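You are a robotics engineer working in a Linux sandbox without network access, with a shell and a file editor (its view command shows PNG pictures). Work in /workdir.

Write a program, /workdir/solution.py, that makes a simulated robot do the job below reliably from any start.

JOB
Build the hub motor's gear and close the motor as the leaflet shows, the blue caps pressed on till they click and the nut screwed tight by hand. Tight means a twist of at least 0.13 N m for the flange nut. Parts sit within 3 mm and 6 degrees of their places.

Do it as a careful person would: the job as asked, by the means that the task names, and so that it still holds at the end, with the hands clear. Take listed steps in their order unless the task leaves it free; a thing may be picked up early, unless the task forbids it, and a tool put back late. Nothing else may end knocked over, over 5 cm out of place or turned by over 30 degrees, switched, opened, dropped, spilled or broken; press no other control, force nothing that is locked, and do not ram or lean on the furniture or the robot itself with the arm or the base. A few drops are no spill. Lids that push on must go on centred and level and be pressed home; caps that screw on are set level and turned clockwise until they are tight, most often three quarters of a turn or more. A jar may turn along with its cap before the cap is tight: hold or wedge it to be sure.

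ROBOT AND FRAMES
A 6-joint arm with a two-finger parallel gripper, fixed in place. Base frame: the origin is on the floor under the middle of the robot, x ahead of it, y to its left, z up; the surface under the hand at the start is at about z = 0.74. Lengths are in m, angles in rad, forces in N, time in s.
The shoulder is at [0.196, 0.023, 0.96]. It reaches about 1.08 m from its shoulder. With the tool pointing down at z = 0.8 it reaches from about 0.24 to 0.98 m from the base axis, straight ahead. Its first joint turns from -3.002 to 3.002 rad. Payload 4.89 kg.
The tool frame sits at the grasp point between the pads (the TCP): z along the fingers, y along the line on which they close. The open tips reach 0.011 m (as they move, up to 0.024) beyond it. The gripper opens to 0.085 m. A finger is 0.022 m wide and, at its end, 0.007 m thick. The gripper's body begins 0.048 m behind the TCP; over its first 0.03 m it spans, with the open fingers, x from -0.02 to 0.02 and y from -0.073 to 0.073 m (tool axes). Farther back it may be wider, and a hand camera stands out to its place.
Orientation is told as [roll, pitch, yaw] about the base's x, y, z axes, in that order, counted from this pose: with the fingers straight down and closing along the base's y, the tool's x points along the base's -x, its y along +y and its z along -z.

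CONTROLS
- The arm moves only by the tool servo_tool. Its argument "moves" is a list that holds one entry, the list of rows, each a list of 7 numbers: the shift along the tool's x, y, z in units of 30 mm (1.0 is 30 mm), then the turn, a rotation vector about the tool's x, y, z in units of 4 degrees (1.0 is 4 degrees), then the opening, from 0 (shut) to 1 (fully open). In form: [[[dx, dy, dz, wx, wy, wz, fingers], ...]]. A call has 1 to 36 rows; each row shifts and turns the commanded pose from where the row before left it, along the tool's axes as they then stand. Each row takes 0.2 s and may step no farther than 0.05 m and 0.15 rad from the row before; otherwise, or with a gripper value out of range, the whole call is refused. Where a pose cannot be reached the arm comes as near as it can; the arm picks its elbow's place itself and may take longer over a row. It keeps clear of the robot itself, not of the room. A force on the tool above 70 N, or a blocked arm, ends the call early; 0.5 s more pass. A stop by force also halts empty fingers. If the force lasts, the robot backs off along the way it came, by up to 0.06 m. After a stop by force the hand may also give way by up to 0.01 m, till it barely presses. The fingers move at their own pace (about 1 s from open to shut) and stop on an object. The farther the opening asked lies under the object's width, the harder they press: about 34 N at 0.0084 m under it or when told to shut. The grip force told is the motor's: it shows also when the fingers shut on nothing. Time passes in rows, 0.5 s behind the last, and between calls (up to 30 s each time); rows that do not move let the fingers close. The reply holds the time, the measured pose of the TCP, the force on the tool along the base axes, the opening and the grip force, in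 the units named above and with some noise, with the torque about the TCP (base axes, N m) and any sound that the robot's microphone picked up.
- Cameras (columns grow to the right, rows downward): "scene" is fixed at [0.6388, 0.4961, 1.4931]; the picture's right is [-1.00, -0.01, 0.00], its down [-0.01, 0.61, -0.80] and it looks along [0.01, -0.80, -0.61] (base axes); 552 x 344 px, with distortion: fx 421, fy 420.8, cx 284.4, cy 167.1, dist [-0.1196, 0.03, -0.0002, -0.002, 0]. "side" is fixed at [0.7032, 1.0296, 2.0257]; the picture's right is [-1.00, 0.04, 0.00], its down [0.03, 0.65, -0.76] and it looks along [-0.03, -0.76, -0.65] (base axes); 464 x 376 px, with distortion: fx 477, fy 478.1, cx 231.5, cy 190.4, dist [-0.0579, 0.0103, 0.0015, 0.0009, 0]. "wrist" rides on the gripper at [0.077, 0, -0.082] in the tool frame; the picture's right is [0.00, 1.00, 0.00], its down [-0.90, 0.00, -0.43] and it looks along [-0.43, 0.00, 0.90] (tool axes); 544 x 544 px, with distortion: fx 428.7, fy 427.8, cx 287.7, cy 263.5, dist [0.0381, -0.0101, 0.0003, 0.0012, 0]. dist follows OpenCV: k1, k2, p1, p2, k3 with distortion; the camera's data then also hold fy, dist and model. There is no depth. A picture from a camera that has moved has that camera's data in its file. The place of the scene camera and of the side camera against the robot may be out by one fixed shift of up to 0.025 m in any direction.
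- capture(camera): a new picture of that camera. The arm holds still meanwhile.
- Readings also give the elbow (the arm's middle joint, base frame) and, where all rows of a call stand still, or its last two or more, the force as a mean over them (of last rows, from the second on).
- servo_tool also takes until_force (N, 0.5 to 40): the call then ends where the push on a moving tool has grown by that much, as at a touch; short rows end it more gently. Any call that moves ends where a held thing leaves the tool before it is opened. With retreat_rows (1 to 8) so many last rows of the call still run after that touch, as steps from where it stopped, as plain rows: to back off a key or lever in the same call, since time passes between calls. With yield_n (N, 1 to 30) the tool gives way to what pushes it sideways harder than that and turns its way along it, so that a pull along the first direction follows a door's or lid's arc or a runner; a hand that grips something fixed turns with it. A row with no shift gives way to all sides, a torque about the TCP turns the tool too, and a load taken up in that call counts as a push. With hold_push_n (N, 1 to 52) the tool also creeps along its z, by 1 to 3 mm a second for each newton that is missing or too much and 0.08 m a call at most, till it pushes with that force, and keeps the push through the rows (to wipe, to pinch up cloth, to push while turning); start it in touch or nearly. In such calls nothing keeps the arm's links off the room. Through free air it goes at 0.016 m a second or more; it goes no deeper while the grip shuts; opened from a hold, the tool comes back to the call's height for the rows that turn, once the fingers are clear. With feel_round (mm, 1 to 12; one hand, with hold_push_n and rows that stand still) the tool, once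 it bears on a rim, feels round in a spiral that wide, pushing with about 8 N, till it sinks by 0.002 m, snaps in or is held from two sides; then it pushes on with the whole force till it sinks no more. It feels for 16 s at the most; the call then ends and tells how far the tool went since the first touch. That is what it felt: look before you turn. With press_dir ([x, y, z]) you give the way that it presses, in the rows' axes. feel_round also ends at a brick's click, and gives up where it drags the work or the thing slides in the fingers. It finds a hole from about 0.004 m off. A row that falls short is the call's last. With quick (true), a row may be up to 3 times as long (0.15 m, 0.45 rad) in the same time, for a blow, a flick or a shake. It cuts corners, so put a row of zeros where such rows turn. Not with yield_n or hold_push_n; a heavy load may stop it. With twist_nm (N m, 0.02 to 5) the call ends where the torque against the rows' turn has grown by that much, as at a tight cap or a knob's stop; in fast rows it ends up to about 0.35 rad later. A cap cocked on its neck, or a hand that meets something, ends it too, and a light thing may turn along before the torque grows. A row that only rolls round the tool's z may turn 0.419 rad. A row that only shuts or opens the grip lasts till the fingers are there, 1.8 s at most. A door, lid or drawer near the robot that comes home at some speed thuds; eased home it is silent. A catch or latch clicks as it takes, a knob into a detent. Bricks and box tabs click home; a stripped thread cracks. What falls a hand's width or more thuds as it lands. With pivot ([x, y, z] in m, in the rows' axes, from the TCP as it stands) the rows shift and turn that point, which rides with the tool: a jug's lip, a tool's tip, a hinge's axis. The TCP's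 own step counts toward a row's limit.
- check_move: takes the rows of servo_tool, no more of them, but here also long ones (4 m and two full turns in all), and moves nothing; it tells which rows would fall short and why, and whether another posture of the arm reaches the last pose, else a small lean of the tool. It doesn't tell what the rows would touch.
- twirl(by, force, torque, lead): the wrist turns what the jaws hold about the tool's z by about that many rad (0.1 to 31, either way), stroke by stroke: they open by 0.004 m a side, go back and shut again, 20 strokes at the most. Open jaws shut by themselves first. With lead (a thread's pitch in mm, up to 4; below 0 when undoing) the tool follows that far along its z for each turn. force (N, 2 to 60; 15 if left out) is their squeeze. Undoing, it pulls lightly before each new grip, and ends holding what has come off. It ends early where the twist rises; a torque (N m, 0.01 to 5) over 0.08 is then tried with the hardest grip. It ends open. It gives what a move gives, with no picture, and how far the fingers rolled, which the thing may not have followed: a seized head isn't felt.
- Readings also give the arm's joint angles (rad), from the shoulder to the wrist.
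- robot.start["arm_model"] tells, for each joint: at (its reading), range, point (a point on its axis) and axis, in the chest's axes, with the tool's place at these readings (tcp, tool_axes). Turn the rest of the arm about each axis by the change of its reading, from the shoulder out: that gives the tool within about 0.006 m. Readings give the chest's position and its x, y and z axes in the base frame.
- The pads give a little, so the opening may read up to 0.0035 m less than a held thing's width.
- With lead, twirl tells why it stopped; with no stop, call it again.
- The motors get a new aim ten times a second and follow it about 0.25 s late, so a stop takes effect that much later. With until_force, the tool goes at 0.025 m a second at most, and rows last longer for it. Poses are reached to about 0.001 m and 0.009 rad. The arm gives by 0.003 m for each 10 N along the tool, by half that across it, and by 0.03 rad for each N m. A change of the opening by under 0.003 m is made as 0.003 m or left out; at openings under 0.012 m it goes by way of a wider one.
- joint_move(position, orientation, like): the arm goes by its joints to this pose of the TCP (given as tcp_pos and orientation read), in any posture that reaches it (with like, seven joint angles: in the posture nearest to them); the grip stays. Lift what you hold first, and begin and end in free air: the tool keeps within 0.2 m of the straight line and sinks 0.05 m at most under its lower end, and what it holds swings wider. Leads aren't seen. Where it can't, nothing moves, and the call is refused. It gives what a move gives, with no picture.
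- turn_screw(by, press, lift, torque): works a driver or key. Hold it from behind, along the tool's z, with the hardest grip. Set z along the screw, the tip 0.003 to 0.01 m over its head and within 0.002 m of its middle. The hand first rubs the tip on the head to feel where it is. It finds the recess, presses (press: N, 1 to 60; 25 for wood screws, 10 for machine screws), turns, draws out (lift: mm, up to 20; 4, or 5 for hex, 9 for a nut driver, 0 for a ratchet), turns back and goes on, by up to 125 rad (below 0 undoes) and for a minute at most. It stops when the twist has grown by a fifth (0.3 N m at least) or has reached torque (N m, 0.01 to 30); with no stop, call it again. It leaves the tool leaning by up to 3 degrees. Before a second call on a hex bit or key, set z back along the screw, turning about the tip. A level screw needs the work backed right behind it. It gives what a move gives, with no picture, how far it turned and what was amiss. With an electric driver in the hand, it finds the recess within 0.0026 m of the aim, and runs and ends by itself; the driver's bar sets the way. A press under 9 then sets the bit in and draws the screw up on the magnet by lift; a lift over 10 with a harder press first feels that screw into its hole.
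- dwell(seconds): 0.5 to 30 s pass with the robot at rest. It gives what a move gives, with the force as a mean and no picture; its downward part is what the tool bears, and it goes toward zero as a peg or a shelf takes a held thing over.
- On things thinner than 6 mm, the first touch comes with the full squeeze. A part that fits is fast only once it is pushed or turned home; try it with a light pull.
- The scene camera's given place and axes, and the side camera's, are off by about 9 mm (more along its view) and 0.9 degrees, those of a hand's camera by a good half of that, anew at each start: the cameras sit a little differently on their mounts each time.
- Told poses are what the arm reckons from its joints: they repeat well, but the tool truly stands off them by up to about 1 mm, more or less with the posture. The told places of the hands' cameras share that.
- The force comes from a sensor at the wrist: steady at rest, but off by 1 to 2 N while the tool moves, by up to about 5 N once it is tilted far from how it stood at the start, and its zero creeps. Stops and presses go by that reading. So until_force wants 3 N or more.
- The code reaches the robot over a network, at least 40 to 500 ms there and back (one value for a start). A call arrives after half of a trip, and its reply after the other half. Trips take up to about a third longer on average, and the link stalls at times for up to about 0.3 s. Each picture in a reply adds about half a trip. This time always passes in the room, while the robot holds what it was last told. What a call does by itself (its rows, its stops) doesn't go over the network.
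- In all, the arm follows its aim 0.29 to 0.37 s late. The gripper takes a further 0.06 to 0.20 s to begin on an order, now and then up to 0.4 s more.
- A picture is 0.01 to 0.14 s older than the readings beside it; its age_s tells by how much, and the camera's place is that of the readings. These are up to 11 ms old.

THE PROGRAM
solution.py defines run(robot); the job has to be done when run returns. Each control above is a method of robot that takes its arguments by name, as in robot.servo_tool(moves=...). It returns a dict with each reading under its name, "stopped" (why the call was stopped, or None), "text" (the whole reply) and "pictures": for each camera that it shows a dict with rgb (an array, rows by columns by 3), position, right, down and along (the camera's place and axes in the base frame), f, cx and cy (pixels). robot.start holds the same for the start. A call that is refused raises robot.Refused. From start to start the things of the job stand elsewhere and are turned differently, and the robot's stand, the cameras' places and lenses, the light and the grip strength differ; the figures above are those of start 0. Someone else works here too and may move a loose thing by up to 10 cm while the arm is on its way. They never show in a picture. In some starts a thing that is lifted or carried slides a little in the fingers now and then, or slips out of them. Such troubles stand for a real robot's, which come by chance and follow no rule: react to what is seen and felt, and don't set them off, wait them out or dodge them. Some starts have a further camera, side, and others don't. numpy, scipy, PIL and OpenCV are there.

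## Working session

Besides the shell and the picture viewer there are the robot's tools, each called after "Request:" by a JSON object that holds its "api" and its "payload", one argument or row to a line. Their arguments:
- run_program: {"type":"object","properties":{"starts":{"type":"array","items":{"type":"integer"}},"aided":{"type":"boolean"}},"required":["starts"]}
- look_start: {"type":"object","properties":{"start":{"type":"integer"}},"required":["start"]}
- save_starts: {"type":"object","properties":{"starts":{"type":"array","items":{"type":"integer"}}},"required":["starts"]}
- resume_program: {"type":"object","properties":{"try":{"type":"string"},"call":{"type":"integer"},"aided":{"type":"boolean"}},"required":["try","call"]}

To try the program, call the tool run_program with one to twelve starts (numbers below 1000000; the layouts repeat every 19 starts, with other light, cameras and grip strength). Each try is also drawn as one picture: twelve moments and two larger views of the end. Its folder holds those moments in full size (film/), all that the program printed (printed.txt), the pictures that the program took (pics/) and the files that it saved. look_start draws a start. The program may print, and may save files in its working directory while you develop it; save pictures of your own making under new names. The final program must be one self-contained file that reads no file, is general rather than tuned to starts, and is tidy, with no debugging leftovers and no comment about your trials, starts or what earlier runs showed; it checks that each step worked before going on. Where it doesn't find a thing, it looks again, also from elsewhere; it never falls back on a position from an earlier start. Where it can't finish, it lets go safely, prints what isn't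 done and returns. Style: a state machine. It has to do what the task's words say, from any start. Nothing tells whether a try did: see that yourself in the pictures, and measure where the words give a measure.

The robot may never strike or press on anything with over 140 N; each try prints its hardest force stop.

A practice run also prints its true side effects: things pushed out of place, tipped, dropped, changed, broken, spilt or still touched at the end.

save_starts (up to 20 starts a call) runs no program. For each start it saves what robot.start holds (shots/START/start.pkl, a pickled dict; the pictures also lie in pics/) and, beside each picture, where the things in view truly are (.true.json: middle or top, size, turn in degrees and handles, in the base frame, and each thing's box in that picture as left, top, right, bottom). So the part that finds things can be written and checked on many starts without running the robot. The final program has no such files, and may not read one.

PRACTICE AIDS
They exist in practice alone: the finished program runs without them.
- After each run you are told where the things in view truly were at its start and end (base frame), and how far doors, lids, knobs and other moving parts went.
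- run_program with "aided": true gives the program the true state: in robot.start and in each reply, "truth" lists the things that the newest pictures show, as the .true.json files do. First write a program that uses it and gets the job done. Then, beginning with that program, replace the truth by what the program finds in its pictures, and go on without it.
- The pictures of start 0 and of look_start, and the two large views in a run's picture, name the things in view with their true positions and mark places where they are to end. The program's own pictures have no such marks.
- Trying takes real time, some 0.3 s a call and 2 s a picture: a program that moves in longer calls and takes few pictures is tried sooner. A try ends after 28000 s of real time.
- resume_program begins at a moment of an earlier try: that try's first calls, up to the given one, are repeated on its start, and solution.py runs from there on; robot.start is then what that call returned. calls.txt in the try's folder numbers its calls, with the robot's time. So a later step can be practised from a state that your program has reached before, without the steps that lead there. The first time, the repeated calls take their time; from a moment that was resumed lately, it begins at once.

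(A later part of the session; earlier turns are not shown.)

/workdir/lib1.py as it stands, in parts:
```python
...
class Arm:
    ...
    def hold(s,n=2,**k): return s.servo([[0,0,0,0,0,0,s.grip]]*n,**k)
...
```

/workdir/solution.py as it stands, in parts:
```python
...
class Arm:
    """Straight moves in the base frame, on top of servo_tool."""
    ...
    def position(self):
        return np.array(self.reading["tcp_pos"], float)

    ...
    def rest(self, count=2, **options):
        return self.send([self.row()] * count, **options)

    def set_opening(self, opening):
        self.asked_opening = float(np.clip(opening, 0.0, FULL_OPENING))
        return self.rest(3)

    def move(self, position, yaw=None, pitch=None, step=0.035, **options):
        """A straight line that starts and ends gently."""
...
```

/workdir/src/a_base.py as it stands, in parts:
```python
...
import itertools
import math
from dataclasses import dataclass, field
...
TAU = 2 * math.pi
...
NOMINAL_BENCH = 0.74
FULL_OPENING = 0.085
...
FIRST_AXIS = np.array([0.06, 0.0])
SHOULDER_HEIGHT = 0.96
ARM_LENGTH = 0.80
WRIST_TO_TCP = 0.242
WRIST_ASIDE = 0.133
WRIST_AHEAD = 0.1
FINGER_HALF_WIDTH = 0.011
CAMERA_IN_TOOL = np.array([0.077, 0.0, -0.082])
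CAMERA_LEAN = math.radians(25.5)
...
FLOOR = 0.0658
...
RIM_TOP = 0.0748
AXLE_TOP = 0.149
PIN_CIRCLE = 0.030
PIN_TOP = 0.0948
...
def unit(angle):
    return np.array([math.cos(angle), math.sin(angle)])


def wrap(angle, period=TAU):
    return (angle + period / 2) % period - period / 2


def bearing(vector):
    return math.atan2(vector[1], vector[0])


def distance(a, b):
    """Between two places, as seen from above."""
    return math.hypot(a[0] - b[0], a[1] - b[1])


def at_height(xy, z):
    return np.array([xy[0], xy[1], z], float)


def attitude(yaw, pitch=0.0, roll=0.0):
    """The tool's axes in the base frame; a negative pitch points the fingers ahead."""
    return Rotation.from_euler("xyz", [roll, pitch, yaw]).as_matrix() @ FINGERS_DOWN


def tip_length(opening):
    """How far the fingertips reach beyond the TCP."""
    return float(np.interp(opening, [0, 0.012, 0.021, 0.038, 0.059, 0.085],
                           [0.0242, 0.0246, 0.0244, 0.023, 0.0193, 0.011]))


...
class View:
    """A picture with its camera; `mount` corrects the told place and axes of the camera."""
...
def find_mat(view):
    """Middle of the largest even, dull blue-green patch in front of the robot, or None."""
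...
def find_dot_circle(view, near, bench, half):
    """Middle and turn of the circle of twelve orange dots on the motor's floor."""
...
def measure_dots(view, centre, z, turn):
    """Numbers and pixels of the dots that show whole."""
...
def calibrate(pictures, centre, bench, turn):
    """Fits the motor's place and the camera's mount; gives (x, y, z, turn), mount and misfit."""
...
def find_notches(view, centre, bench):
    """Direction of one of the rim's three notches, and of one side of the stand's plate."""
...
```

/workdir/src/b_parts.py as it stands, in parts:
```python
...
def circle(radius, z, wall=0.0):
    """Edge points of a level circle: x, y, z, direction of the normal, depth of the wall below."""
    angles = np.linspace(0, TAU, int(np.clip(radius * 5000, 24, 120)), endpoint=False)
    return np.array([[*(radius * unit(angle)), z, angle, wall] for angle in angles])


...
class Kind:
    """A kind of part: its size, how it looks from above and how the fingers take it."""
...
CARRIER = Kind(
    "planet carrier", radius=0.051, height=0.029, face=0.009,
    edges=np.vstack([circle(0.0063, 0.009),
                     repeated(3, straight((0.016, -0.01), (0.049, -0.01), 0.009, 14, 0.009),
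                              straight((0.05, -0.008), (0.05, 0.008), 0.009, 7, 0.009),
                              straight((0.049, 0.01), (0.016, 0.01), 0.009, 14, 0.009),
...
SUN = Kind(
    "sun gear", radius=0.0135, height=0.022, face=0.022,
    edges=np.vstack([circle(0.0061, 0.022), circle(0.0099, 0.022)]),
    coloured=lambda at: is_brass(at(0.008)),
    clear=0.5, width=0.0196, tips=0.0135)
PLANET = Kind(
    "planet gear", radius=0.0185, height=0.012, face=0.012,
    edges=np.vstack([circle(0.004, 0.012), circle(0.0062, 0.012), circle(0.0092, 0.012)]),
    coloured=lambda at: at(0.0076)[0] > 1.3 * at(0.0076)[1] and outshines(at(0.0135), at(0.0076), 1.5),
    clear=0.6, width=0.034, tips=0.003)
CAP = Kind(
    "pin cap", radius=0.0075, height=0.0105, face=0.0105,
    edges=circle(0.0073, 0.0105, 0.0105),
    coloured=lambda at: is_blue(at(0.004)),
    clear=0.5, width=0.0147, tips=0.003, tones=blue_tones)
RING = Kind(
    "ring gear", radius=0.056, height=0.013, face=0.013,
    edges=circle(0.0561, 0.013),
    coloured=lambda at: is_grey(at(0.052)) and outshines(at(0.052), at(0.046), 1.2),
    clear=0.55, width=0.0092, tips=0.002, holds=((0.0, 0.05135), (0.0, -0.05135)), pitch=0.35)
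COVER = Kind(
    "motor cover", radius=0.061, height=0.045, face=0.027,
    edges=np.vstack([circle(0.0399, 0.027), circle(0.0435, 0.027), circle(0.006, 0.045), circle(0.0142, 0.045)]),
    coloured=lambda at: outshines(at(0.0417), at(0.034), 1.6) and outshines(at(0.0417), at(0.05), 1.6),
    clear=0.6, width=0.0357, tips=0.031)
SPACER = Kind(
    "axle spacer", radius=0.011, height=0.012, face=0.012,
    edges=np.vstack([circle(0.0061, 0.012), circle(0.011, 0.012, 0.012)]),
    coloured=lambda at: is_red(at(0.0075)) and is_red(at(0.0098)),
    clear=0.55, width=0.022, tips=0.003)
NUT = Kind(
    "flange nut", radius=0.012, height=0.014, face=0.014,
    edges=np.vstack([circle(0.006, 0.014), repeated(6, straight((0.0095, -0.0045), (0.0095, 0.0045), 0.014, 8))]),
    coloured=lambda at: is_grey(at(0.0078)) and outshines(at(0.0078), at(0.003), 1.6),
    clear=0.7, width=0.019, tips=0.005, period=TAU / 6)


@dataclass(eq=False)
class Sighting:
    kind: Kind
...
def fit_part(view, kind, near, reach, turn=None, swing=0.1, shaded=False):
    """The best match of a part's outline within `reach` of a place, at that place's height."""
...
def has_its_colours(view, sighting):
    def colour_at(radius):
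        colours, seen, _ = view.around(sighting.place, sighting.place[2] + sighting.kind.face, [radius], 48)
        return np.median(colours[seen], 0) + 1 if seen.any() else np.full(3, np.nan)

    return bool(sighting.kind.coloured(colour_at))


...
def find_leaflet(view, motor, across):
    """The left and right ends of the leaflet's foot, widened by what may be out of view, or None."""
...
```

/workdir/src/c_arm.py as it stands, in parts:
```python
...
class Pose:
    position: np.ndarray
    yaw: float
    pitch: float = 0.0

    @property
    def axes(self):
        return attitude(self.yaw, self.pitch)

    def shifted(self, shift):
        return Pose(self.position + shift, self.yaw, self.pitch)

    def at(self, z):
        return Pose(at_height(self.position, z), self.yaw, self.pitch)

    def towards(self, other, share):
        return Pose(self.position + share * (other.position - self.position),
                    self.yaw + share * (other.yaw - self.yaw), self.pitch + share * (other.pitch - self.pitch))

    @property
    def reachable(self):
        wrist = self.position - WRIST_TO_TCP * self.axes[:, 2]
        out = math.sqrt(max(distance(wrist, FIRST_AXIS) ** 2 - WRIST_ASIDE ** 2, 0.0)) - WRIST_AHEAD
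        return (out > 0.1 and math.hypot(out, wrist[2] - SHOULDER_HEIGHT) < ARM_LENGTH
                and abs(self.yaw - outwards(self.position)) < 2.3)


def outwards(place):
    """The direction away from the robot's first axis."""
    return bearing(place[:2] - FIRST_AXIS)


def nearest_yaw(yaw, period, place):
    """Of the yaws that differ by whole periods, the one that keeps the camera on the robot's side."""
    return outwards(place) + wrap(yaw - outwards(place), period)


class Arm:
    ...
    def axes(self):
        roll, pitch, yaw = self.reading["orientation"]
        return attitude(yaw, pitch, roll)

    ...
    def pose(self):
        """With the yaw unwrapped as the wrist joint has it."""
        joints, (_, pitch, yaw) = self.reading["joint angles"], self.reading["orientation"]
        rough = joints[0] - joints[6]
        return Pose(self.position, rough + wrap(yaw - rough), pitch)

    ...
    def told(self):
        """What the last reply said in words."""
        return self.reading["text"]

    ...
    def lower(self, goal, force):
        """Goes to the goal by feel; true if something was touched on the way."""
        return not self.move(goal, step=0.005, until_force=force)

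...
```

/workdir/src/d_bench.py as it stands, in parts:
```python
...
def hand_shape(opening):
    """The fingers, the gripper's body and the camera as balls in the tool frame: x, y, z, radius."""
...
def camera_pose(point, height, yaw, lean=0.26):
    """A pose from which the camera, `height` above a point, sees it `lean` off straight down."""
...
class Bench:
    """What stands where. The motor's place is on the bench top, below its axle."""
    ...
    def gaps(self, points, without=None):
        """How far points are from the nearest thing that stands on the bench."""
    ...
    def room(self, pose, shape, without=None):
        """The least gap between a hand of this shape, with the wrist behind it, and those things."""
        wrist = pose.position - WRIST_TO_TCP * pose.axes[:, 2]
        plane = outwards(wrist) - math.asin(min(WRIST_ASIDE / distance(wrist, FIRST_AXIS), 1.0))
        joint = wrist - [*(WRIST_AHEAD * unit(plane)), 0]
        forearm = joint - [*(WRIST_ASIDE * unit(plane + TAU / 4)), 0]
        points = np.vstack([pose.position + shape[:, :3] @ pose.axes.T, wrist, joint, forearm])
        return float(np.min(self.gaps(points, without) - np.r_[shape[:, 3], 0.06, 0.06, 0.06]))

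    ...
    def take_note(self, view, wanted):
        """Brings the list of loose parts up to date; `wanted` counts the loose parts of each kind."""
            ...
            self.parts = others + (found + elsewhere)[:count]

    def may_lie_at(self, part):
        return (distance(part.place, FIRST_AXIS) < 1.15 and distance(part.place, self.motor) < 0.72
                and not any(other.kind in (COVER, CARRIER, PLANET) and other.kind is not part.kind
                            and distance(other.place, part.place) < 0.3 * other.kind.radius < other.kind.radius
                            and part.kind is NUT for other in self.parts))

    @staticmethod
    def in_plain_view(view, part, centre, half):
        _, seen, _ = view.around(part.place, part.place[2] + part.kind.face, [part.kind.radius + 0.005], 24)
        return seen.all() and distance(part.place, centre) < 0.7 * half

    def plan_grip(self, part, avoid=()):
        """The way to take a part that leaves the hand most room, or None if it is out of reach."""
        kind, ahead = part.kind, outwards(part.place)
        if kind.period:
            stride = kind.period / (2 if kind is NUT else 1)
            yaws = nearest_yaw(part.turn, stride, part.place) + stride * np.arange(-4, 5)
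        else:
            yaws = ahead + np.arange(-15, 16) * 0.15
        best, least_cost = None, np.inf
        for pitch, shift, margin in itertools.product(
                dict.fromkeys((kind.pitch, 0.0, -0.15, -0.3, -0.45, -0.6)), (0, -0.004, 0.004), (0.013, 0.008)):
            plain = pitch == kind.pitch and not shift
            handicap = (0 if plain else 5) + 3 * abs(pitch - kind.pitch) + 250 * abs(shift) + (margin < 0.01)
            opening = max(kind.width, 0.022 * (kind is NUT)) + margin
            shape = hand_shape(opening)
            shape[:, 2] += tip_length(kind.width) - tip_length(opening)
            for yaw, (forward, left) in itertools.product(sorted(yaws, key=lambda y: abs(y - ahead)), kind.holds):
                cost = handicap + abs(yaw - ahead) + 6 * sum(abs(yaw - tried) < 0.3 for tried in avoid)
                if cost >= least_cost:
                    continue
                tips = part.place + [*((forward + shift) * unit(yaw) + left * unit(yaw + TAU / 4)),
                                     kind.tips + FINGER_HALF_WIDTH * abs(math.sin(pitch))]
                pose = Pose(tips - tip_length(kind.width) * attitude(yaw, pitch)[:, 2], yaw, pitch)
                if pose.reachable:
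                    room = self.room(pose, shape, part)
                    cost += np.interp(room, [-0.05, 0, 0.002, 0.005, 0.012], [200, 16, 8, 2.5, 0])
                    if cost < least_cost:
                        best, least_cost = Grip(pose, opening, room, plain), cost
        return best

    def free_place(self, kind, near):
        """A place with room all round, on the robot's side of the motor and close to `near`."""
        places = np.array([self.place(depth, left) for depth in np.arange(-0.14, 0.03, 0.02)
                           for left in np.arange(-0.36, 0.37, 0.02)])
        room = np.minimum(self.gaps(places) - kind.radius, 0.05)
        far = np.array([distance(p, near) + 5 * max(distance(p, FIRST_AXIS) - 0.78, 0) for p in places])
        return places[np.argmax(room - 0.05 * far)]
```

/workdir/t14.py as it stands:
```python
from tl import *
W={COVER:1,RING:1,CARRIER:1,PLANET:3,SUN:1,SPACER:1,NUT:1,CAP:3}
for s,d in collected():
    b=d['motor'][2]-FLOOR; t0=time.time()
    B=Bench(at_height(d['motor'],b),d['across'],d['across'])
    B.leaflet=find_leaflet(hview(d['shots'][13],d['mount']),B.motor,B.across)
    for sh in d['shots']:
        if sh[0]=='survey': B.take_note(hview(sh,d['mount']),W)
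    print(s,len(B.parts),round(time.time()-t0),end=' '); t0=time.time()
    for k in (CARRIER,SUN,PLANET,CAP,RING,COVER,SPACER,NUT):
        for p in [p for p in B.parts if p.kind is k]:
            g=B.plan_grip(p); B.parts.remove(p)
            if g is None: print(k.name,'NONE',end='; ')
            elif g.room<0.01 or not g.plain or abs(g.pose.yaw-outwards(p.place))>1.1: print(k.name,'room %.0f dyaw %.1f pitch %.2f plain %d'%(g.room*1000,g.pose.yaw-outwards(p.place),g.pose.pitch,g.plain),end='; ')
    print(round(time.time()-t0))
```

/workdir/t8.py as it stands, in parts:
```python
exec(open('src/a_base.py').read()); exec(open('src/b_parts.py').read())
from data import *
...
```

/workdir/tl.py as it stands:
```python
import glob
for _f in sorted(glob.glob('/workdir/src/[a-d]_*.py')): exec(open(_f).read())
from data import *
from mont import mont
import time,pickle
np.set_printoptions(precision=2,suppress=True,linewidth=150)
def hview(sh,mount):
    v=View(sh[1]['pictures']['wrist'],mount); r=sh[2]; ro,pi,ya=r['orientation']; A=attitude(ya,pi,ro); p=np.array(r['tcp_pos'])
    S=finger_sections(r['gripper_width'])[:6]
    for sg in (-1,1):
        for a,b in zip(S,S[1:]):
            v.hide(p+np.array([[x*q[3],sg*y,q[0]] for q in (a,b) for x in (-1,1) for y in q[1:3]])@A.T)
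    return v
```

```bash
cd /workdir; python3 - <<'E'
s=open('src/c_arm.py').read()
old=s[s.index("        wrist = self.position - WRIST_TO_TCP"):s.index("def outwards(")]
new='''        wrist, out, plane = self.wrist
        return (out > 0.1 and math.hypot(out, wrist[2] - SHOULDER_HEIGHT) < ARM_LENGTH
                and abs(self.yaw - plane) < 2.8)


'''
s=s.replace(old,new)
s=s.replace('''    @property
    def reachable(self):''','''    @property
    def wrist(self):
        """Its place, how far out its first joint lies, and the direction of the arm's plane."""
        wrist = self.position - WRIST_TO_TCP * self.axes[:, 2]
        out = math.sqrt(max(distance(wrist, FIRST_AXIS) ** 2 - WRIST_ASIDE ** 2, 0.0))
        return wrist, out - WRIST_AHEAD, outwards(wrist) - math.atan2(WRIST_ASIDE, out)

    @property
    def reachable(self):''')
open('src/c_arm.py','w').write(s)
s=open('src/d_bench.py').read()
s=s.replace('''        wrist = pose.position - WRIST_TO_TCP * pose.axes[:, 2]
        plane = outwards(wrist) - math.asin(min(WRIST_ASIDE / distance(wrist, FIRST_AXIS), 1.0))
''','''        wrist, _, plane = pose.wrist
''')
s=s.replace("yaws = ahead + np.arange(-15, 16) * 0.15","yaws = nearest_yaw(self.across, TAU / 4, part.place) + np.arange(-26, 27) * TAU / 48")
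s=s.replace("stride * np.arange(-4, 5)","stride * np.arange(-6, 7)")
open('src/d_bench.py','w').write(s)
s=open('t14.py').read()
s=s.replace("print(k.name,'room %.0f dyaw","print(k.name,((p.place-B.motor)[:2]@np.c_[unit(B.across),unit(B.across+TAU/4)]*1000).round(),'gap %.1f'%((B.gaps(p.place)-k.radius)*1000),'room %.0f dyaw")
s=s.replace("g.room<0.01 or not g.plain or abs(g.pose.yaw-outwards(p.place))>1.1","g.room<0.01")
open('t14.py','w').write(s)
E
python3 t14.py
```

```text
20 12 12 0
22 12 12 0
24 12 12 pin cap [-94.  43.] gap 1.3 room 4 dyaw -0.5 pitch -0.60 plain 0; 1
28 12 12 flange nut [-55. 114.] gap 16.5 room 8 dyaw -1.8 pitch 0.00 plain 1; 0
29 12 12 sun gear [-104.   22.] gap 5.4 room 8 dyaw -0.4 pitch 0.00 plain 1; axle spacer [105.  35.] gap 9.4 room 7 dyaw 2.5 pitch -0.15 plain 0; 1
31 12 12 pin cap [-95. -33.] gap 2.4 room 5 dyaw -0.3 pitch -0.60 plain 0; 1
32 12 12 0
33 12 12 0
34 12 12 axle spacer [   4. -101.] gap 4.5 room 4 dyaw 1.4 pitch 0.00 plain 1; 0
35 12 12 0
37 12 12 0
```

```bash
cd /workdir; python3 - <<'E'
s=open('src/d_bench.py').read()
s=s.replace('''        for pitch, shift, margin in itertools.product(
                dict.fromkeys((kind.pitch, 0.0, -0.15, -0.3, -0.45, -0.6)), (0, -0.004, 0.004), (0.013, 0.008)):
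            plain''','''        for pitch, shift, margin in itertools.product(dict.fromkeys((kind.pitch, 0.0, -0.15, -0.3, -0.45, -0.6)),
                                                      (0, -0.004, 0.004, -0.007, 0.007), (0.013, 0.008)):
            from_low_corner = FINGER_HALF_WIDTH * math.cos(pitch) + np.sign(pitch) * shift
            if from_low_corner * math.tan(abs(pitch)) > 0.0042 or from_low_corner < 0.0035:
                continue
            plain''')
old=s[s.index("    def may_lie_at("):s.index("    @staticmethod\n    def in_plain_view")]
s=s.replace(old,'''    def may_lie_at(self, part):
        return distance(part.place, FIRST_AXIS) < 1.15 and distance(part.place, self.motor) < 0.72

''')
open('src/d_bench.py','w').write(s)
s=open('src/b_parts.py').read()
s=s.replace('''    clear=0.7, width=0.019, tips=0.005, period=TAU / 6)
''','''    clear=0.7, width=0.019, tips=0.005, period=TAU / 6)
PIN = Kind(
    "pin", radius=0.0036, height=0.0, face=0.0, edges=circle(0.0036, 0.0),
    coloured=None, clear=0.6, width=0.0, tips=0.0)
''')
open('src/b_parts.py','w').write(s)
E
cat > src/e_job.py <<'E'


# ---------------------------------------------------------------- the job

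@dataclass(frozen=True)
class Step:
    kind: Kind
    entry: float            # height of the part's foot as it meets the axle, pin or gears
    rest: float             # ... where it comes to rest
    home: float             # ... once it is pressed or screwed home
    pin: int = None

    def __str__(self):
        return self.kind.name + ("" if self.pin is None else f" {self.pin + 1}")


STEPS = (Step(CARRIER, AXLE_TOP, FLOOR, FLOOR),
         Step(SUN, AXLE_TOP, RIM_TOP, RIM_TOP),
         *(Step(PLANET, PIN_TOP, RIM_TOP, RIM_TOP, pin) for pin in range(3)),
         *(Step(CAP, PIN_TOP, 0.089, 0.0878, pin) for pin in range(3)),
         Step(RING, 0.099, RIM_TOP, RIM_TOP),
         Step(COVER, AXLE_TOP, 0.0755, 0.0755),
         Step(SPACER, AXLE_TOP, 0.120, 0.120),
         Step(NUT, AXLE_TOP, 0.143, 0.132))

# Turn from the bench's cross direction, pitch and camera distance.
CALIBRATION_VIEWS = ((0, 0.44, 0.28), (0, -0.4, 0.28), (0.9, 0, 0.23), (1.75, 0, 0.27), (1.75, 0.4, 0.27),
                     (0, 0, 0.22), (-0.9, 0, 0.27), (-1.75, 0, 0.23), (-1.75, 0.4, 0.27))
# Depth and distance to the left, from the motor.
SURVEY_SPOTS = ((0.12, 0.13), (0.12, 0.38), (-0.12, 0.38), (-0.12, 0.13),
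                (-0.12, -0.13), (-0.12, -0.38), (0.12, -0.38), (0.12, -0.13))
OUTER_SPOTS = ((0.3, -0.35), (0.15, -0.6), (-0.1, -0.6), (-0.1, 0.6), (0.15, 0.6), (0.3, 0.35))
SURVEY_HEIGHT = 0.42
TOUCH = 6.0
NUT_PITCH = 1.75
NUT_TORQUE = 0.2
MOST_SETBACKS = 9


class Setback(Exception):
    """A step did not go as planned."""


@dataclass
class Hold:
    """A part in the fingers."""
    offset: np.ndarray      # from the TCP to the middle of its foot, in the tool's axes
    turn: float             # its turn less the tool's yaw
    pitch: float
    width: float

    def pose_for(self, place, yaw):
        return Pose(place - attitude(yaw, self.pitch) @ self.offset, yaw, self.pitch)


class Job:
    """A state machine: each state is a method that returns the next one, or None at the end."""

    def __init__(self, robot):
        self.robot = robot
        self.arm = Arm(robot)
        self.bench = None
        self.sighted = None         # rough middle and turn of the motor's dots
        self.pins = []
        self.done = 0
        self.setbacks = 0
        self.part = None
        self.grip = None
        self.hold = None
        self.failed_yaws = []

    def run(self):
        state = self.find_motor
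        while state:
            try:
                state = state()
            except (Setback, self.robot.Refused) as setback:
                print(f"{self.step}: {setback}")
                self.setbacks += 1
                if state == self.give_up:
                    return
                state = self.recover if self.bench and self.setbacks <= MOST_SETBACKS else self.give_up

    @property
    def step(self):
        return STEPS[self.done]

    @property
    def kind(self):
        return self.step.kind

    def loose(self):
        """How many parts of each kind are still to go on."""
        return Counter(step.kind for step in STEPS[self.done:])

    def target(self, height):
        """The middle of this step's axle or pin, at a height above the bench."""
        xy = self.bench.motor if self.step.pin is None else self.pins[self.step.pin]
        return at_height(xy, self.bench.top + height)

    # ------------------------------------------------------------ moving and looking

    def go(self, pose, **options):
        if not self.arm.move(pose, **options):
            raise Setback(f"stopped on the way: {self.arm.reading['stopped']}")

    def travel(self, goal):
        """Up, across and down, no higher than it takes to clear what stands on the bench."""
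        shape = hand_shape(self.arm.opening)[::3]
        if self.hold:
            foot = self.hold.offset + circle(self.kind.radius, 0)[::4, :3] @ attitude(0, self.hold.pitch)
            shape = np.vstack([shape, np.c_[foot, np.zeros(len(foot))]])
        start = self.arm.pose
        lowest = max(start.position[2], goal.position[2])
        for z in np.arange(lowest, max(lowest, self.bench.top + 0.4) + 0.01, 0.02):
            route = [start.at(z).towards(goal.at(z), share) for share in np.linspace(0, 1, 25)]
            if min(self.bench.room(pose, shape, self.part) for pose in route) > 0.018:
                break
        if z > start.position[2] + 0.002:
            self.go(self.within_reach(start.at(z)))
        self.go(self.within_reach(goal.at(z)))
        if z > goal.position[2] + 0.002:
            self.go(goal)

    @staticmethod
    def within_reach(pose):
        for drawn_in in np.arange(0, 0.2, 0.01):
            nearer = pose.shifted([*(-drawn_in * unit(outwards(pose.position))), 0])
            if nearer.reachable:
                return nearer
        return pose

    def look_at(self, point, height, turn=0.0):
        """A picture of a place on the bench, or None if the hand can't get there."""
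        shape = hand_shape(self.arm.opening)
        for rise in (0.0, 0.06, 0.12):
            pose = camera_pose(point, height + rise, outwards(point) + turn)
            if pose and self.bench.room(pose, shape) > 0.025:
                self.travel(pose)
                return self.arm.look()
        return None

    def scan(self, point, height, turn=0.0):
        view = self.look_at(point, height, turn)
        if view:
            self.bench.take_note(view, self.loose())

    def part_in_hand(self, reach):
        """The held part as the camera sees it: its offset in the tool's axes, and the match."""
        view = self.arm.look()
        expected = view.tool_place + view.tool_axes @ self.hold.offset
        seen = fit_part(view, self.kind, expected, reach, self.arm.pose.yaw + self.hold.turn, shaded=True)
        return (seen.place - view.tool_place) @ view.tool_axes, seen

    def check_width(self):
        if abs(self.arm.opening - self.hold.width) > 0.0035:
            raise Setback("it is no longer in the fingers as it was taken")

    # ------------------------------------------------------------ states: getting to know the bench

    def find_motor(self):
        self.arm.set_opening(FULL_OPENING)
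        hints = [find_mat(View(picture)) for name, picture in self.robot.start["pictures"].items() if name != "wrist"]
        sweep = [FIRST_AXIS + reach * unit(angle) for reach in (0.62, 0.8) for angle in (-0.9, -0.45, 0.0, 0.45)]
        for spot in [hint for hint in hints if hint is not None] + sweep:
            pose = camera_pose(at_height(spot, NOMINAL_BENCH), SURVEY_HEIGHT + 0.02, outwards(spot))
            if not pose:
                continue
            self.go(self.arm.pose.at(max(self.arm.position[2], pose.position[2])))
            self.go(pose)
            view = self.arm.look()
            dots = find_dot_circle(view, spot, NOMINAL_BENCH, 0.3)
            if dots and len(measure_dots(view, dots[0], NOMINAL_BENCH + FLOOR, dots[1])[0]) >= 4:
                self.sighted = dots
                return self.calibrate_camera
        print("The motor wasn't found.")
        return self.give_up

    def calibrate_camera(self):
        centre, turn = self.sighted
        sight = [-math.sin(CAMERA_LEAN), 0, math.cos(CAMERA_LEAN)]
        pictures = []
        for swing, pitch, reach in CALIBRATION_VIEWS:
            yaw = outwards(centre) + swing
            tool = at_height(centre, NOMINAL_BENCH + FLOOR) - attitude(yaw, pitch) @ (
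                CAMERA_IN_TOOL + np.multiply(sight, reach))
            self.go(Pose(tool, yaw, pitch))
            pictures.append(self.arm.look().picture)
        fit = calibrate(pictures, centre, NOMINAL_BENCH, turn)
        if not fit or fit[2] > 0.6:
            raise Setback("the camera couldn't be calibrated on the motor")
        motor, self.arm.mount = fit[0][:3] - [0, 0, FLOOR], fit[1]
        notch, side = find_notches(View(pictures[0], self.arm.mount), motor, motor[2])
        self.bench = Bench(motor, nearest_yaw(side, TAU / 4, motor), notch)
        print("motor", motor.round(4), "mount", self.arm.mount.round(4), round(fit[2], 2), np.degrees([notch, side]).round(1))  # DEV
        return self.locate_leaflet

    def locate_leaflet(self):
        bench = self.bench
        self.go(Pose(at_height(bench.motor, bench.top + 0.34), bench.across))
        for left in (0.0, 0.12, -0.12):
            pose = camera_pose(bench.place(0.19, left), SURVEY_HEIGHT + 0.04, bench.across, lean=0.35)
            if pose and not bench.leaflet:
                self.go(pose)
                bench.leaflet = find_leaflet(self.arm.look(), bench.motor, bench.across)
        print("leaflet", bench.leaflet)  # DEV
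        return self.survey

    def survey(self):
        for spot in SURVEY_SPOTS:
            self.scan(self.bench.place(*spot), SURVEY_HEIGHT)
            if len(self.bench.parts) == len(STEPS):
                break
        print("parts", len(self.bench.parts))  # DEV
        return self.choose_part

    def search(self):
        """Looks for a missing part: where it was, then all over the bench and from other sides."""
        looks = [(self.part.place, 0.32, 0.0)] if self.part else []
        for turn, spots in ((0.0, SURVEY_SPOTS + OUTER_SPOTS), (1.3, SURVEY_SPOTS), (-1.3, SURVEY_SPOTS)):
            looks += [(self.bench.place(*spot), SURVEY_HEIGHT - 0.04 * abs(turn), turn) for spot in spots]
        self.part = None
        self.arm.set_opening(FULL_OPENING)
        for look in looks:
            self.scan(*look)
            if any(part.kind is self.kind for part in self.bench.parts):
                return self.choose_part
        print(f"The {self.kind.name} wasn't found.")
        return self.give_up

    # ------------------------------------------------------------ states: taking a part

    def choose_part(self):
        grips = {part: self.bench.plan_grip(part, self.failed_yaws)
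                 for part in self.bench.parts if part.kind is self.kind}
        within_reach = [part for part, grip in grips.items() if grip]
        if not grips:
            return self.search
        if not within_reach:
            self.part = None
            self.bench.parts = [part for part in self.bench.parts if part not in grips]
            raise Setback("it lies out of reach")
        self.part = min(within_reach, key=lambda part: (grips[part].room < 0.005, distance(part.place, self.arm.position)))
        self.grip = grips[self.part]
        return self.approach

    def approach(self):
        """Hovers over the part and measures it from there."""
        part, kind = self.part, self.kind
        self.arm.asked_opening = self.grip.opening
        self.travel(self.grip.pose.shifted([0, 0, kind.height - kind.tips + 0.045]))
        view = self.arm.look()
        seen = fit_part(view, kind, part.place, 0.005, part.turn)
        print(self.step, "hover", ((seen.place - part.place) * 1000).round(1), round(seen.score, 2), "room", round(self.grip.room, 3), self.grip.plain, round(self.grip.pose.yaw, 2), self.grip.pose.pitch)  # DEV
        if seen.score < 0.85 * kind.clear or not has_its_colours(view, seen):
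            self.bench.parts.remove(part)
            raise Setback("it isn't where it was seen")
        shift = seen.place - part.place
        part.place, part.turn = seen.place, seen.turn
        grip = self.bench.plan_grip(part, self.failed_yaws)
        if grip and abs(grip.pose.yaw - self.grip.pose.yaw) < 0.3 and grip.pose.pitch == self.grip.pose.pitch:
            self.grip = grip
        else:
            self.grip.pose = self.grip.pose.shifted(shift)
        return self.take

    def take(self):
        arm, part, pose = self.arm, self.part, self.grip.pose
        arm.asked_opening = self.grip.opening
        self.go(pose.shifted([0, 0, self.kind.height - self.kind.tips + 0.022]))
        if arm.lower(pose.shifted([0, 0, 0.005]), TOUCH) or arm.lower(pose, TOUCH):
            if arm.position[2] > pose.position[2] + 0.002:
                self.failed_yaws.append(pose.yaw)
                raise Setback("the hand met something on its way down")
        arm.set_opening(0.0)
        if not -0.003 < arm.opening - self.kind.width < 0.004:
            raise Setback(f"the fingers closed to {arm.opening:.4f} m")
        forward, left, _ = (part.place - arm.position) @ arm.axes
        sides = [-left for _, left in self.kind.holds]
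        centred = part.place + arm.axes[:, 1] * (min(sides, key=lambda side: abs(side - left)) - left)
        self.hold = Hold((centred - arm.position) @ arm.axes, 0.0, pose.pitch, arm.opening)
        if self.kind.period:
            self.hold.turn = wrap(part.turn - arm.pose.yaw, self.kind.period)
        return self.lift

    def lift(self):
        offset, seen = self.part_in_hand(0.002)
        print("  grip", (self.hold.offset * 1000).round(1), ((offset - self.hold.offset) * 1000).round(1), round(seen.score, 2), round(self.arm.opening, 4))  # DEV
        if seen.score > 0.3:
            self.hold.offset = (self.hold.offset + offset) / 2
        self.go(self.arm.pose.shifted([0, 0, 0.04]), step=0.015)
        self.check_width()
        return self.carry if self.grip.plain else self.set_down

    def set_down(self):
        """Stands the part on a free place, to take it anew."""
        self.bench.parts.remove(self.part)
        place = self.bench.free_place(self.kind, self.arm.position)
        self.part.place = place
        self.bench.parts.append(self.part)
        pose = self.hold.pose_for(place, nearest_yaw(self.arm.pose.yaw, TAU / 4, place))
        self.travel(pose.shifted([0, 0, 0.035]))
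        self.arm.lower(pose.shifted([0, 0, -0.005]), 4.0)
        self.part.turn = self.arm.pose.yaw + self.hold.turn
        self.let_go(0.05)
        self.failed_yaws = []
        self.grip = self.bench.plan_grip(self.part)
        return self.approach

    def let_go(self, rise):
        self.arm.set_opening(self.arm.opening + 0.008)
        self.hold = None
        self.go(self.arm.pose.shifted([0, 0, rise]), step=0.015)

    # ------------------------------------------------------------ states: putting it on

    def placing_yaw(self):
        """The yaw at which the part fits and the fingers stay clear of the other parts."""
        motor = self.bench.motor
        if self.kind is CARRIER:
            return nearest_yaw(self.bench.notch - self.hold.turn, TAU / 3, motor)
        if self.kind is RING:
            gap = self.bench.notch + TAU / 6
            return nearest_yaw(gap + np.sign(self.hold.offset[1]) * TAU / 4, TAU / 3, motor)
        if self.step.pin is not None:
            return nearest_yaw(bearing(self.pins[self.step.pin] - motor[:2]), TAU / 2, motor)
        return outwards(motor)

    def carry(self):
        self.travel(self.hold.pose_for(self.target(AXLE_TOP + 0.022), self.placing_yaw()))
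        self.check_width()
        offset, seen = self.part_in_hand(0.004)
        slide = offset - self.hold.offset
        print("  above", (slide * 1000).round(1), round(seen.score, 2), round(wrap(seen.turn - self.arm.pose.yaw - self.hold.turn, self.kind.period or 1e-9), 3), round(self.arm.opening, 4))  # DEV
        if seen.score < 0.3 or abs(slide[0]) > 0.001 or abs(slide[1]) > 0.002:
            raise Setback("it slid in the fingers")
        return self.insert

    def height_over(self, height):
        """How far the held part's foot is above a height."""
        return (self.arm.position + self.arm.axes @ self.hold.offset)[2] - self.bench.top - height

    def insert(self):
        arm, step = self.arm, self.step
        yaw = self.placing_yaw()
        for rise in (0.012, 0.007, 0.002):
            if arm.lower(self.hold.pose_for(self.target(step.entry + rise), yaw), TOUCH):
                break
        error = self.target(0) - arm.position - arm.axes @ self.hold.offset
        print("  entry", (error[:2] * 1000).round(2), end=" ")  # DEV
        for attempt in range(3):
            arm.lower(arm.pose.shifted([0, 0, -self.height_over(step.rest) - 0.004]), TOUCH + 3 * attempt)
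            self.check_width()
            print("short", round(self.height_over(step.rest) * 1000, 1), arm.reading["contact_force"], end=" ")  # DEV
            if self.height_over(step.rest) < 0.002:
                print()  # DEV
                return self.release
            if attempt < 2:
                arm.rest(5, hold_push_n=8, feel_round=3, press_dir=list(-arm.axes[2]))
                print("felt", arm.told[-200:])  # DEV
        raise Setback(f"it stuck {self.height_over(step.rest):.4f} m above its place")

    def release(self):
        self.bench.parts.remove(self.part)
        self.part = None
        if self.kind is NUT:
            self.hold = None
            return self.tighten_nut
        self.let_go(0.014)
        return self.press_cap if self.kind is CAP else self.inspect

    def press_cap(self):
        arm = self.arm
        arm.set_opening(0.0)
        touching = Pose(self.target(self.step.rest + CAP.height + tip_length(0.0)), arm.pose.yaw)
        arm.lower(touching.shifted([0, 0, 0.002]), TOUCH)
        arm.lower(touching.shifted([0, 0, -0.018]), 40)
        clicked = "snap" in arm.told
        if not clicked:
            arm.rest(10, hold_push_n=52)
            clicked = "snap" in arm.told
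        print("  press", clicked, round((arm.position[2] - touching.position[2]) * 1000, 1))  # DEV
        self.go(touching.shifted([0, 0, 0.01]), step=0.01)
        if not clicked:
            raise Setback("it didn't click")
        return self.inspect

    def tighten_nut(self):
        arm = self.arm
        for _ in range(4):
            arm.reading = self.robot.twirl(by=31, force=20, torque=NUT_TORQUE, lead=NUT_PITCH)
            arm.asked_opening = arm.opening
            print("  twirl", arm.reading["stopped"], arm.position, arm.reading["ft_torque"])  # DEV
            if "twist" in (arm.reading["stopped"] or ""):
                return self.inspect
        raise Setback("it didn't come tight")

    def seated(self):
        """Whether a picture from above shows this step's part in its place."""
        bench, place = self.bench, self.target(self.step.home)
        yaw = outwards(bench.motor)
        aside = 0.05 if (place - bench.motor)[:2] @ unit(yaw + TAU / 4) > 0 else -0.05
        self.go(self.arm.pose.at(max(self.arm.position[2], bench.top + 0.2)))
        self.arm.asked_opening = 0.06
        self.travel(Pose(at_height(place[:2] + aside * unit(yaw + TAU / 4) + 0.015 * unit(yaw), place[2] + 0.15), yaw))
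        view = self.arm.look()
        seen = fit_part(view, self.kind, place, 0.004, bench.notch if self.kind is CARRIER else None)
        print("  seated", ((seen.place - place)[:2] * 1000).round(2), round(seen.score, 2), has_its_colours(view, seen), round(seen.turn - bench.notch, 3), end=" ")  # DEV
        if seen.score < 0.6 * self.kind.clear or distance(seen.place, place) > 0.0018:
            return False
        if self.kind is CARRIER:
            self.pins = [bench.motor[:2] + PIN_CIRCLE * unit(seen.turn + k * TAU / 3) for k in range(3)]
        for number in {step.pin for step in STEPS[self.done + 1:]} - {None}:
            pin = fit_part(view, PIN, at_height(self.pins[number], bench.top + PIN_TOP), 0.001)
            print("pin", ((pin.place[:2] - self.pins[number]) * 1000).round(2), round(pin.score, 2), end=" ")  # DEV
            if pin.score > PIN.clear:
                self.pins[number] = (self.pins[number] + pin.place[:2]) / 2
        print()  # DEV
        return True

    def inspect(self):
        if not self.seated():
            raise Setback("it isn't seen in its place")
        return self.next_step

    def next_step(self):
        if self.done + 1 == len(STEPS):
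            return self.finish
        self.done, self.setbacks, self.failed_yaws = self.done + 1, 0, []
        return self.choose_part

    # ------------------------------------------------------------ states: recovering and ending

    def recover(self):
        arm = self.arm
        arm.rest()
        if self.hold and abs(arm.opening - self.hold.width) < 0.0035:
            if distance(arm.position, self.bench.motor) < 0.08:
                self.go(arm.pose.shifted([0, 0, max(-self.height_over(AXLE_TOP + 0.03), 0)]), step=0.01)
            return self.set_down
        self.hold = None
        arm.set_opening(max(arm.opening, self.kind.width) + 0.006)
        self.go(arm.pose.shifted([0, 0, 0.05]), step=0.015)
        return self.search

    def finish(self):
        self.go(self.arm.pose.shifted([0, 0, 0.08]))
        print("The gear is built and the motor is closed.")

    def give_up(self):
        print("Not done:", ", ".join(str(step) for step in STEPS[self.done:]))


def run(robot):
    Job(robot).run()
E
sed -i 's/^import math$/import math\nfrom collections import Counter/' src/a_base.py
cat > build.sh <<'E'
#!/bin/sh
cd /workdir
if [ "$1" = final ]; then cat src/[a-e]_*.py | grep -v '# DEV$' > solution.py; else cat src/[a-e]_*.py $1 > solution.py; fi
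python3 -c "import ast;ast.parse(open('solution.py').read())" && wc -l solution.py
E
chmod +x build.sh; ./build.sh; python3 -m pyflakes solution.py 2>&1 | head; python3 t14.py
```

```text
1261 solution.py
python3.13: No module named pyflakes
20 12 12 0
22 12 12 0
24 12 12 pin cap [-94.  43.] gap 1.3 room 5 dyaw -0.5 pitch -0.15 plain 0; 1
28 12 13 flange nut [-55. 114.] gap 16.5 room 8 dyaw -1.8 pitch 0.00 plain 1; 0
29 12 12 sun gear [-104.   22.] gap 5.4 room 8 dyaw -0.4 pitch 0.00 plain 1; 1
31 12 12 pin cap [-95. -33.] gap 2.4 room 5 dyaw -0.3 pitch 0.00 plain 0; 1
32 12 12 0
33 12 12 0
34 12 12 axle spacer [   4. -101.] gap 4.5 room 4 dyaw 1.4 pitch 0.00 plain 1; 0
35 12 12 0
37 12 12 0
```

Request:
{"api": "run_program", "payload": {
  "starts": [38]
}}

```text
start 38: the program ran to its end; ended at 1234 s after 468 calls; force stops 0; side effects: hm clip1 is still touched; hm clip2 is still touched; picture: runs/012_start38/film.png
truly, at the start (base frame, m): planet carrier middle [0.828, -0.262, 0.754], turned -133.0 degrees; sun gear middle [0.778, -0.194, 0.751], turned -133.0 degrees; planet gear middle [0.918, -0.157, 0.746], turned -8.0 degrees; planet gear middle [0.837, -0.106, 0.746], turned 93.0 degrees; planet gear middle [0.979, -0.183, 0.746], turned -134.0 degrees; ring gear middle [0.53, -0.396, 0.746], turned -105.0 degrees; motor cover middle [0.453, -0.585, 0.763], turned 96.0 degrees; axle spacer middle [0.536, -0.203, 0.746], turned -176.0 degrees; pin cap middle [0.74, -0.049, 0.745], turned 153.0 degrees; pin cap middle [0.625, -0.114, 0.745], turned -104.0 degrees; pin cap middle [0.756, -0.147, 0.745], turned 61.0 degrees; flange nut middle [0.583, -0.296, 0.747], turned -107.0 degrees
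truly, at the end (base frame, m): planet carrier middle [0.692, -0.338, 0.82], turned -135.0 degrees; sun gear middle [0.686, -0.332, 0.826], turned -148.0 degrees; planet gear middle [0.694, -0.304, 0.821], turned -105.0 degrees; planet gear middle [0.707, -0.354, 0.821], turned 53.0 degrees; planet gear middle [0.657, -0.34, 0.821], turned -73.0 degrees; ring gear middle [0.53, -0.396, 0.746], turned -105.0 degrees; motor cover middle [0.453, -0.585, 0.763], turned 96.0 degrees; axle spacer middle [0.536, -0.203, 0.746], turned -176.0 degrees; pin cap middle [0.689, -0.304, 0.844], turned 23.0 degrees; pin cap middle [0.694, -0.303, 0.833], turned 170.0 degrees; pin cap middle [0.707, -0.354, 0.833], turned 30.0 degrees; flange nut middle [0.583, -0.296, 0.747], turned -107.0 degrees; hub motor leaflet middle [0.843, -0.514, 0.873], turned -137.0 degrees
2]
chest axes: [[1.0, 0.0, 0.0002], [0.0, 1.0, 0.0], [-0.0002, 0.0, 1.0]]
short 6.9 [0.6, 0.2, 0.2] pin cap 2: it stuck 0.0069 m above its place
pin cap 2: stopped on the way: stopped in row 7: the held thing left the tool; the commanded pose is now the measured one
pin cap 2 hover [-0.3  0.3  0. ] 0.9 room 0.011 True 0.53 0.0
  grip [-0.5 -0.  27.6] [ 0.1 -0.5 -0. ] 0.93 0.0147
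  above [-0.5 -0.4 -0. ] 0.78 -0.0 0.0147
  entry [-0.17 -0.16] short 8.8 [0.0, -0.3, 1.1] felt : [1.92, -4.189]
the tool went since the first touch: [-0.002, -0.0026, -0.0001]
chest position: [-0.0001, 0.0001, 0.9602]
chest axes: [[1.0, 0.0, 0.0001], [0.0, 1.0, -0.0001], [-0.0001, 0.0001, 1.0]]
short 7.7 [0.4, 0.0, 0.2] felt  [1.92, -4.189]
the tool went since the first touch: [-0.0015, -0.0029, -0.0002]
chest position: [-0.0001, 0.0001, 0.9602]
chest axes: [[1.0, 0.0, 0.0001], [0.0, 1.0, -0.0001], [-0.0001, 0.0001, 1.0]]
short 6.0 [0.5, 0.2, 0.3] pin cap 2: it stuck 0.0060 m above its place
pin cap 2 hover [-0.5 -1.3  0. ] 0.91 room 0.021 True -0.26 0.0
  grip [ 0.1 -0.  27.9] [ 0.1 -0.9 -0. ] 0.91 0.0147
  above [-0.2 -0.2 -0. ] 0.76 -0.0 0.0147
  entry [ 0.62 -0.4 ] short 9.0 [0.9, 0.0, 1.0] felt  [1.92, -4.189]
the tool went since the first touch: [-0.0018, -0.0024, -0.0001]
chest position: [-0.0001, 0.0001, 0.9602]
chest axes: [[1.0, 0.0, 0.0001], [0.0, 1.0, -0.0001], [-0.0001, 0.0001, 1.0]]
short 8.1 [0.5, -0.7, 0.3] felt  [1.92, -4.189]
the tool went since the first touch: [-0.0018, -0.0029, -0.0003]
chest position: [-0.0001, 0.0001, 0.9602]
chest axes: [[1.0, 0.0, 0.0001], [0.0, 1.0, -0.0001], [-0.0001, 0.0001, 1.0]]
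short 5.8 [0.8, -0.8, 1.0] pin cap 2: it stuck 0.0058 m above its place
pin cap 2 hover [ 0.  -0.3  0. ] 0.91 room 0.021 True -0.26 0.0
  grip [-0.2  0.  27.4] [ 0.4 -0.7 -0. ] 0.93 0.0147
  above [-0.4 -0.3 -0. ] 0.77 -0.0 0.0147
  entry [-0.23  0.18] short 8.6 [0.7, -0.1, 1.5] felt tool's z of: [1.92, -4.189]
the tool went since the first touch: [-0.0027, 0.0016, 0.0]
chest position: [-0.0003, 0.0001, 0.9602]
chest axes: [[1.0, 0.0, 0.0003], [0.0, 1.0, 0.0], [-0.0003, 0.0, 1.0]]
short 7.1 [0.3, -0.3, -0.5] felt  of: [1.92, -4.189]
the tool went since the first touch: [-0.0009, -0.0033, 0.0]
chest position: [-0.0001, 0.0001, 0.9602]
chest axes: [[1.0, 0.0, 0.0001], [0.0, 1.0, -0.0001], [-0.0001, 0.0001, 1.0]]
short 6.2 [0.7, -0.1, 1.1] pin cap 2: it stuck 0.0062 m above its place
Not done: pin cap 2, pin cap 3, ring gear, motor cover, axle spacer, flange nut
```

```bash
cd /workdir; grep -v '^chest\|^the tool went' runs/012_start38/printed.txt | cut -c1-220 | head -60; ls runs/012_start38/pics | grep -c png
```

```text
motor [ 0.6867 -0.3323  0.7399] mount [ 0.0026 -0.0016 -0.006   0.0066 -0.0013  0.0123] 0.21 [-44.8 -44.8]
leaflet (array([ 0.93526801, -0.30322876]), array([ 0.62583944, -0.58960468]))
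parts 12
planet carrier hover [ 2.1 -1.4  0. ] 0.47 room 0.023 True -0.74 0.0
  grip [27.   0.  27.5] [ 0.4 -1.   0. ] 0.4 0.0199
  above [ 0.  -0.6  0. ] 0.34 -0.011 0.0199
  entry [0.17 0.3 ] short 0.2 [-0.2, 0.1, -1.5] 
  seated [-0.78 -0.44] 0.55 True 0.004 pin [-1.44 -0.56] 0.82 pin [-1.39 -0.56] 0.8 pin [-1.   -0.39] 0.89 
sun gear hover [-1.3 -0.1  0. ] 0.69 room 0.02 True -0.26 0.0
sun gear: the fingers closed to 0.0000 m
sun gear hover [0.4 0.6 0. ] 0.68 room 0.016 True -0.26 0.0
  grip [-0.2  0.  37.8] [-0.1 -0.7 -0. ] 0.76 0.0191
  above [ 0.1 -0.  -0. ] 0.61 -0.0 0.0191
  entry [0.3  0.05] short 0.1 [0.2, -0.5, 0.7] 
  seated [-0.13 -0.32] 0.42 True 0.781 pin [-0.44 -0.28] 0.78 pin [-0.56 -0.39] 0.79 pin [-0.39 -0.33] 0.88 
planet gear 1 hover [ 0.4 -0.1  0. ] 0.9 room 0.058 True -0.13 0.0
  grip [-0.8  0.  26.1] [ 0.  -0.6 -0. ] 0.95 0.0336
  above [-0.  -0.3 -0. ] 0.9 0.0 0.0336
  entry [ 0.25 -0.13] short 0.2 [0.2, 0.2, 0.9] 
  seated [ 0.32 -0.38] 0.84 True 0.781 pin [-0.39  0.  ] 0.77 pin [ 0.   -0.83] 0.81 pin [-0.11 -0.39] 0.88 
planet gear 2 hover [ 0.  -0.4  0. ] 0.9 room 0.035 True -0.13 0.0
  grip [ 0.1  0.  26.4] [-0.1 -0.5 -0. ] 0.95 0.034
  above [-0.1 -0.3 -0. ] 0.99 0.0 0.034
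  entry [1.05 0.48] short 18.1 [0.0, 0.4, -1.0] felt  0.0001, 0.9601]
stopped in row 5: it sank and bears again, or is held from two sides; the commanded pose is now the measured one
short 0.0 [-0.7, 0.9, 8.2] 
  seated [0.51 1.4 ] 0.84 True 0.781 pin [0.39 1.56] 0.81 pin [0.22 1.44] 0.72 pin [0.28 1.61] 0.82 
planet gear 3 hover [-0.3 -0.8  0. ] 0.84 room 0.083 False -0.26 -0.15
  grip [ 0.1 -0.  27.9] [ 0.  -0.6 -0. ] 0.96 0.034
planet gear 3 hover [ 0.2 -0.6  0. ] 0.91 room 0.038 True -0.26 0.0
  grip [-0.3 -0.  26. ] [ 0.1 -0.5 -0. ] 0.95 0.034
  above [ 1.4 -0.3 -0. ] 0.93 0.0 0.0336
planet gear 3: it slid in the fingers
planet gear 3 hover [ 0.2 -0.8  0. ] 0.91 room 0.019 True -0.26 0.0
  grip [-0.   0.  26.8] [-0.2 -0.6 -0. ] 0.95 0.034
  above [-0.1 -0.2 -0. ] 0.93 0.0 0.034
  entry [0.25 0.27] short 0.2 [0.4, 0.2, 1.0] 
  seated [-0.38 -0.63] 0.83 True 0.781 pin [-0.89 -0.11] 0.78 pin [-1.17  0.11] 0.69 pin [-1.06 -0.28] 0.78 
pin cap 1 hover [-0.3  0.4  0. ] 0.91 room 0.055 True -0.26 0.0
  grip [ 0.3 -0.  27.9] [ 0.4 -0.7 -0. ] 0.91 0.0147
  above [-0.1 -0.4 -0. ] 0.89 0.0 0.0147
  entry [ 0.75 -0.67] short -0.1 [0.4, -0.1, 1.4] 
  press True -2.0
  seated [-0.06 -0.76] 0.88 True 0.781 pin [-0.56 -0.44] 0.67 pin [-0.67 -0.06] 0.77 
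pin cap 2 hover [-0.9  0.8  0. ] 0.91 room 0.077 True -0.26 0.0
  grip [ 0.   0.  27.3] [ 0.3 -0.7 -0. ] 0.91 0.0147
  above [-0.  -0.2 -0. ] 0.75 -0.0 0.0147
  entry [ 0.41 -0.09] short 4.0 [0.2, 0.7, 0.0] felt 0002, 0.96]
heard: snap
stopped in row 5: it sank and bears again, or is held from two sides; the commanded pose is now the measured one
short -1.4 [-1.7, 1.5, 6.4] 
  press False -2.1
pin cap 2: it didn't click
pin cap 2 hover [0.4 0.6 0. ] 0.91 room 0.123 True -0.13 0.0
  grip [-0.2  0.  27.8] [ 0.2 -0.7 -0. ] 0.92 0.0147
  above [-0.2 -0.3 -0. ] 0.75 -0.0 0.0147
  entry [ 0.68 -0.09] short 9.3 [0.0, -0.4, 0.5] felt ol's z of: [1.92, -4.189]
short 8.8 [0.7, -0.1, 0.7] felt  [1.92, -4.189]
short 6.7 [0.2, 0.3, 0.3] pin cap 2: it stuck 0.0067 m above its place
pin cap 2 hover [-1.1 -0.2  0. ] 0.91 room 0.021 True -0.26 0.0
79
```

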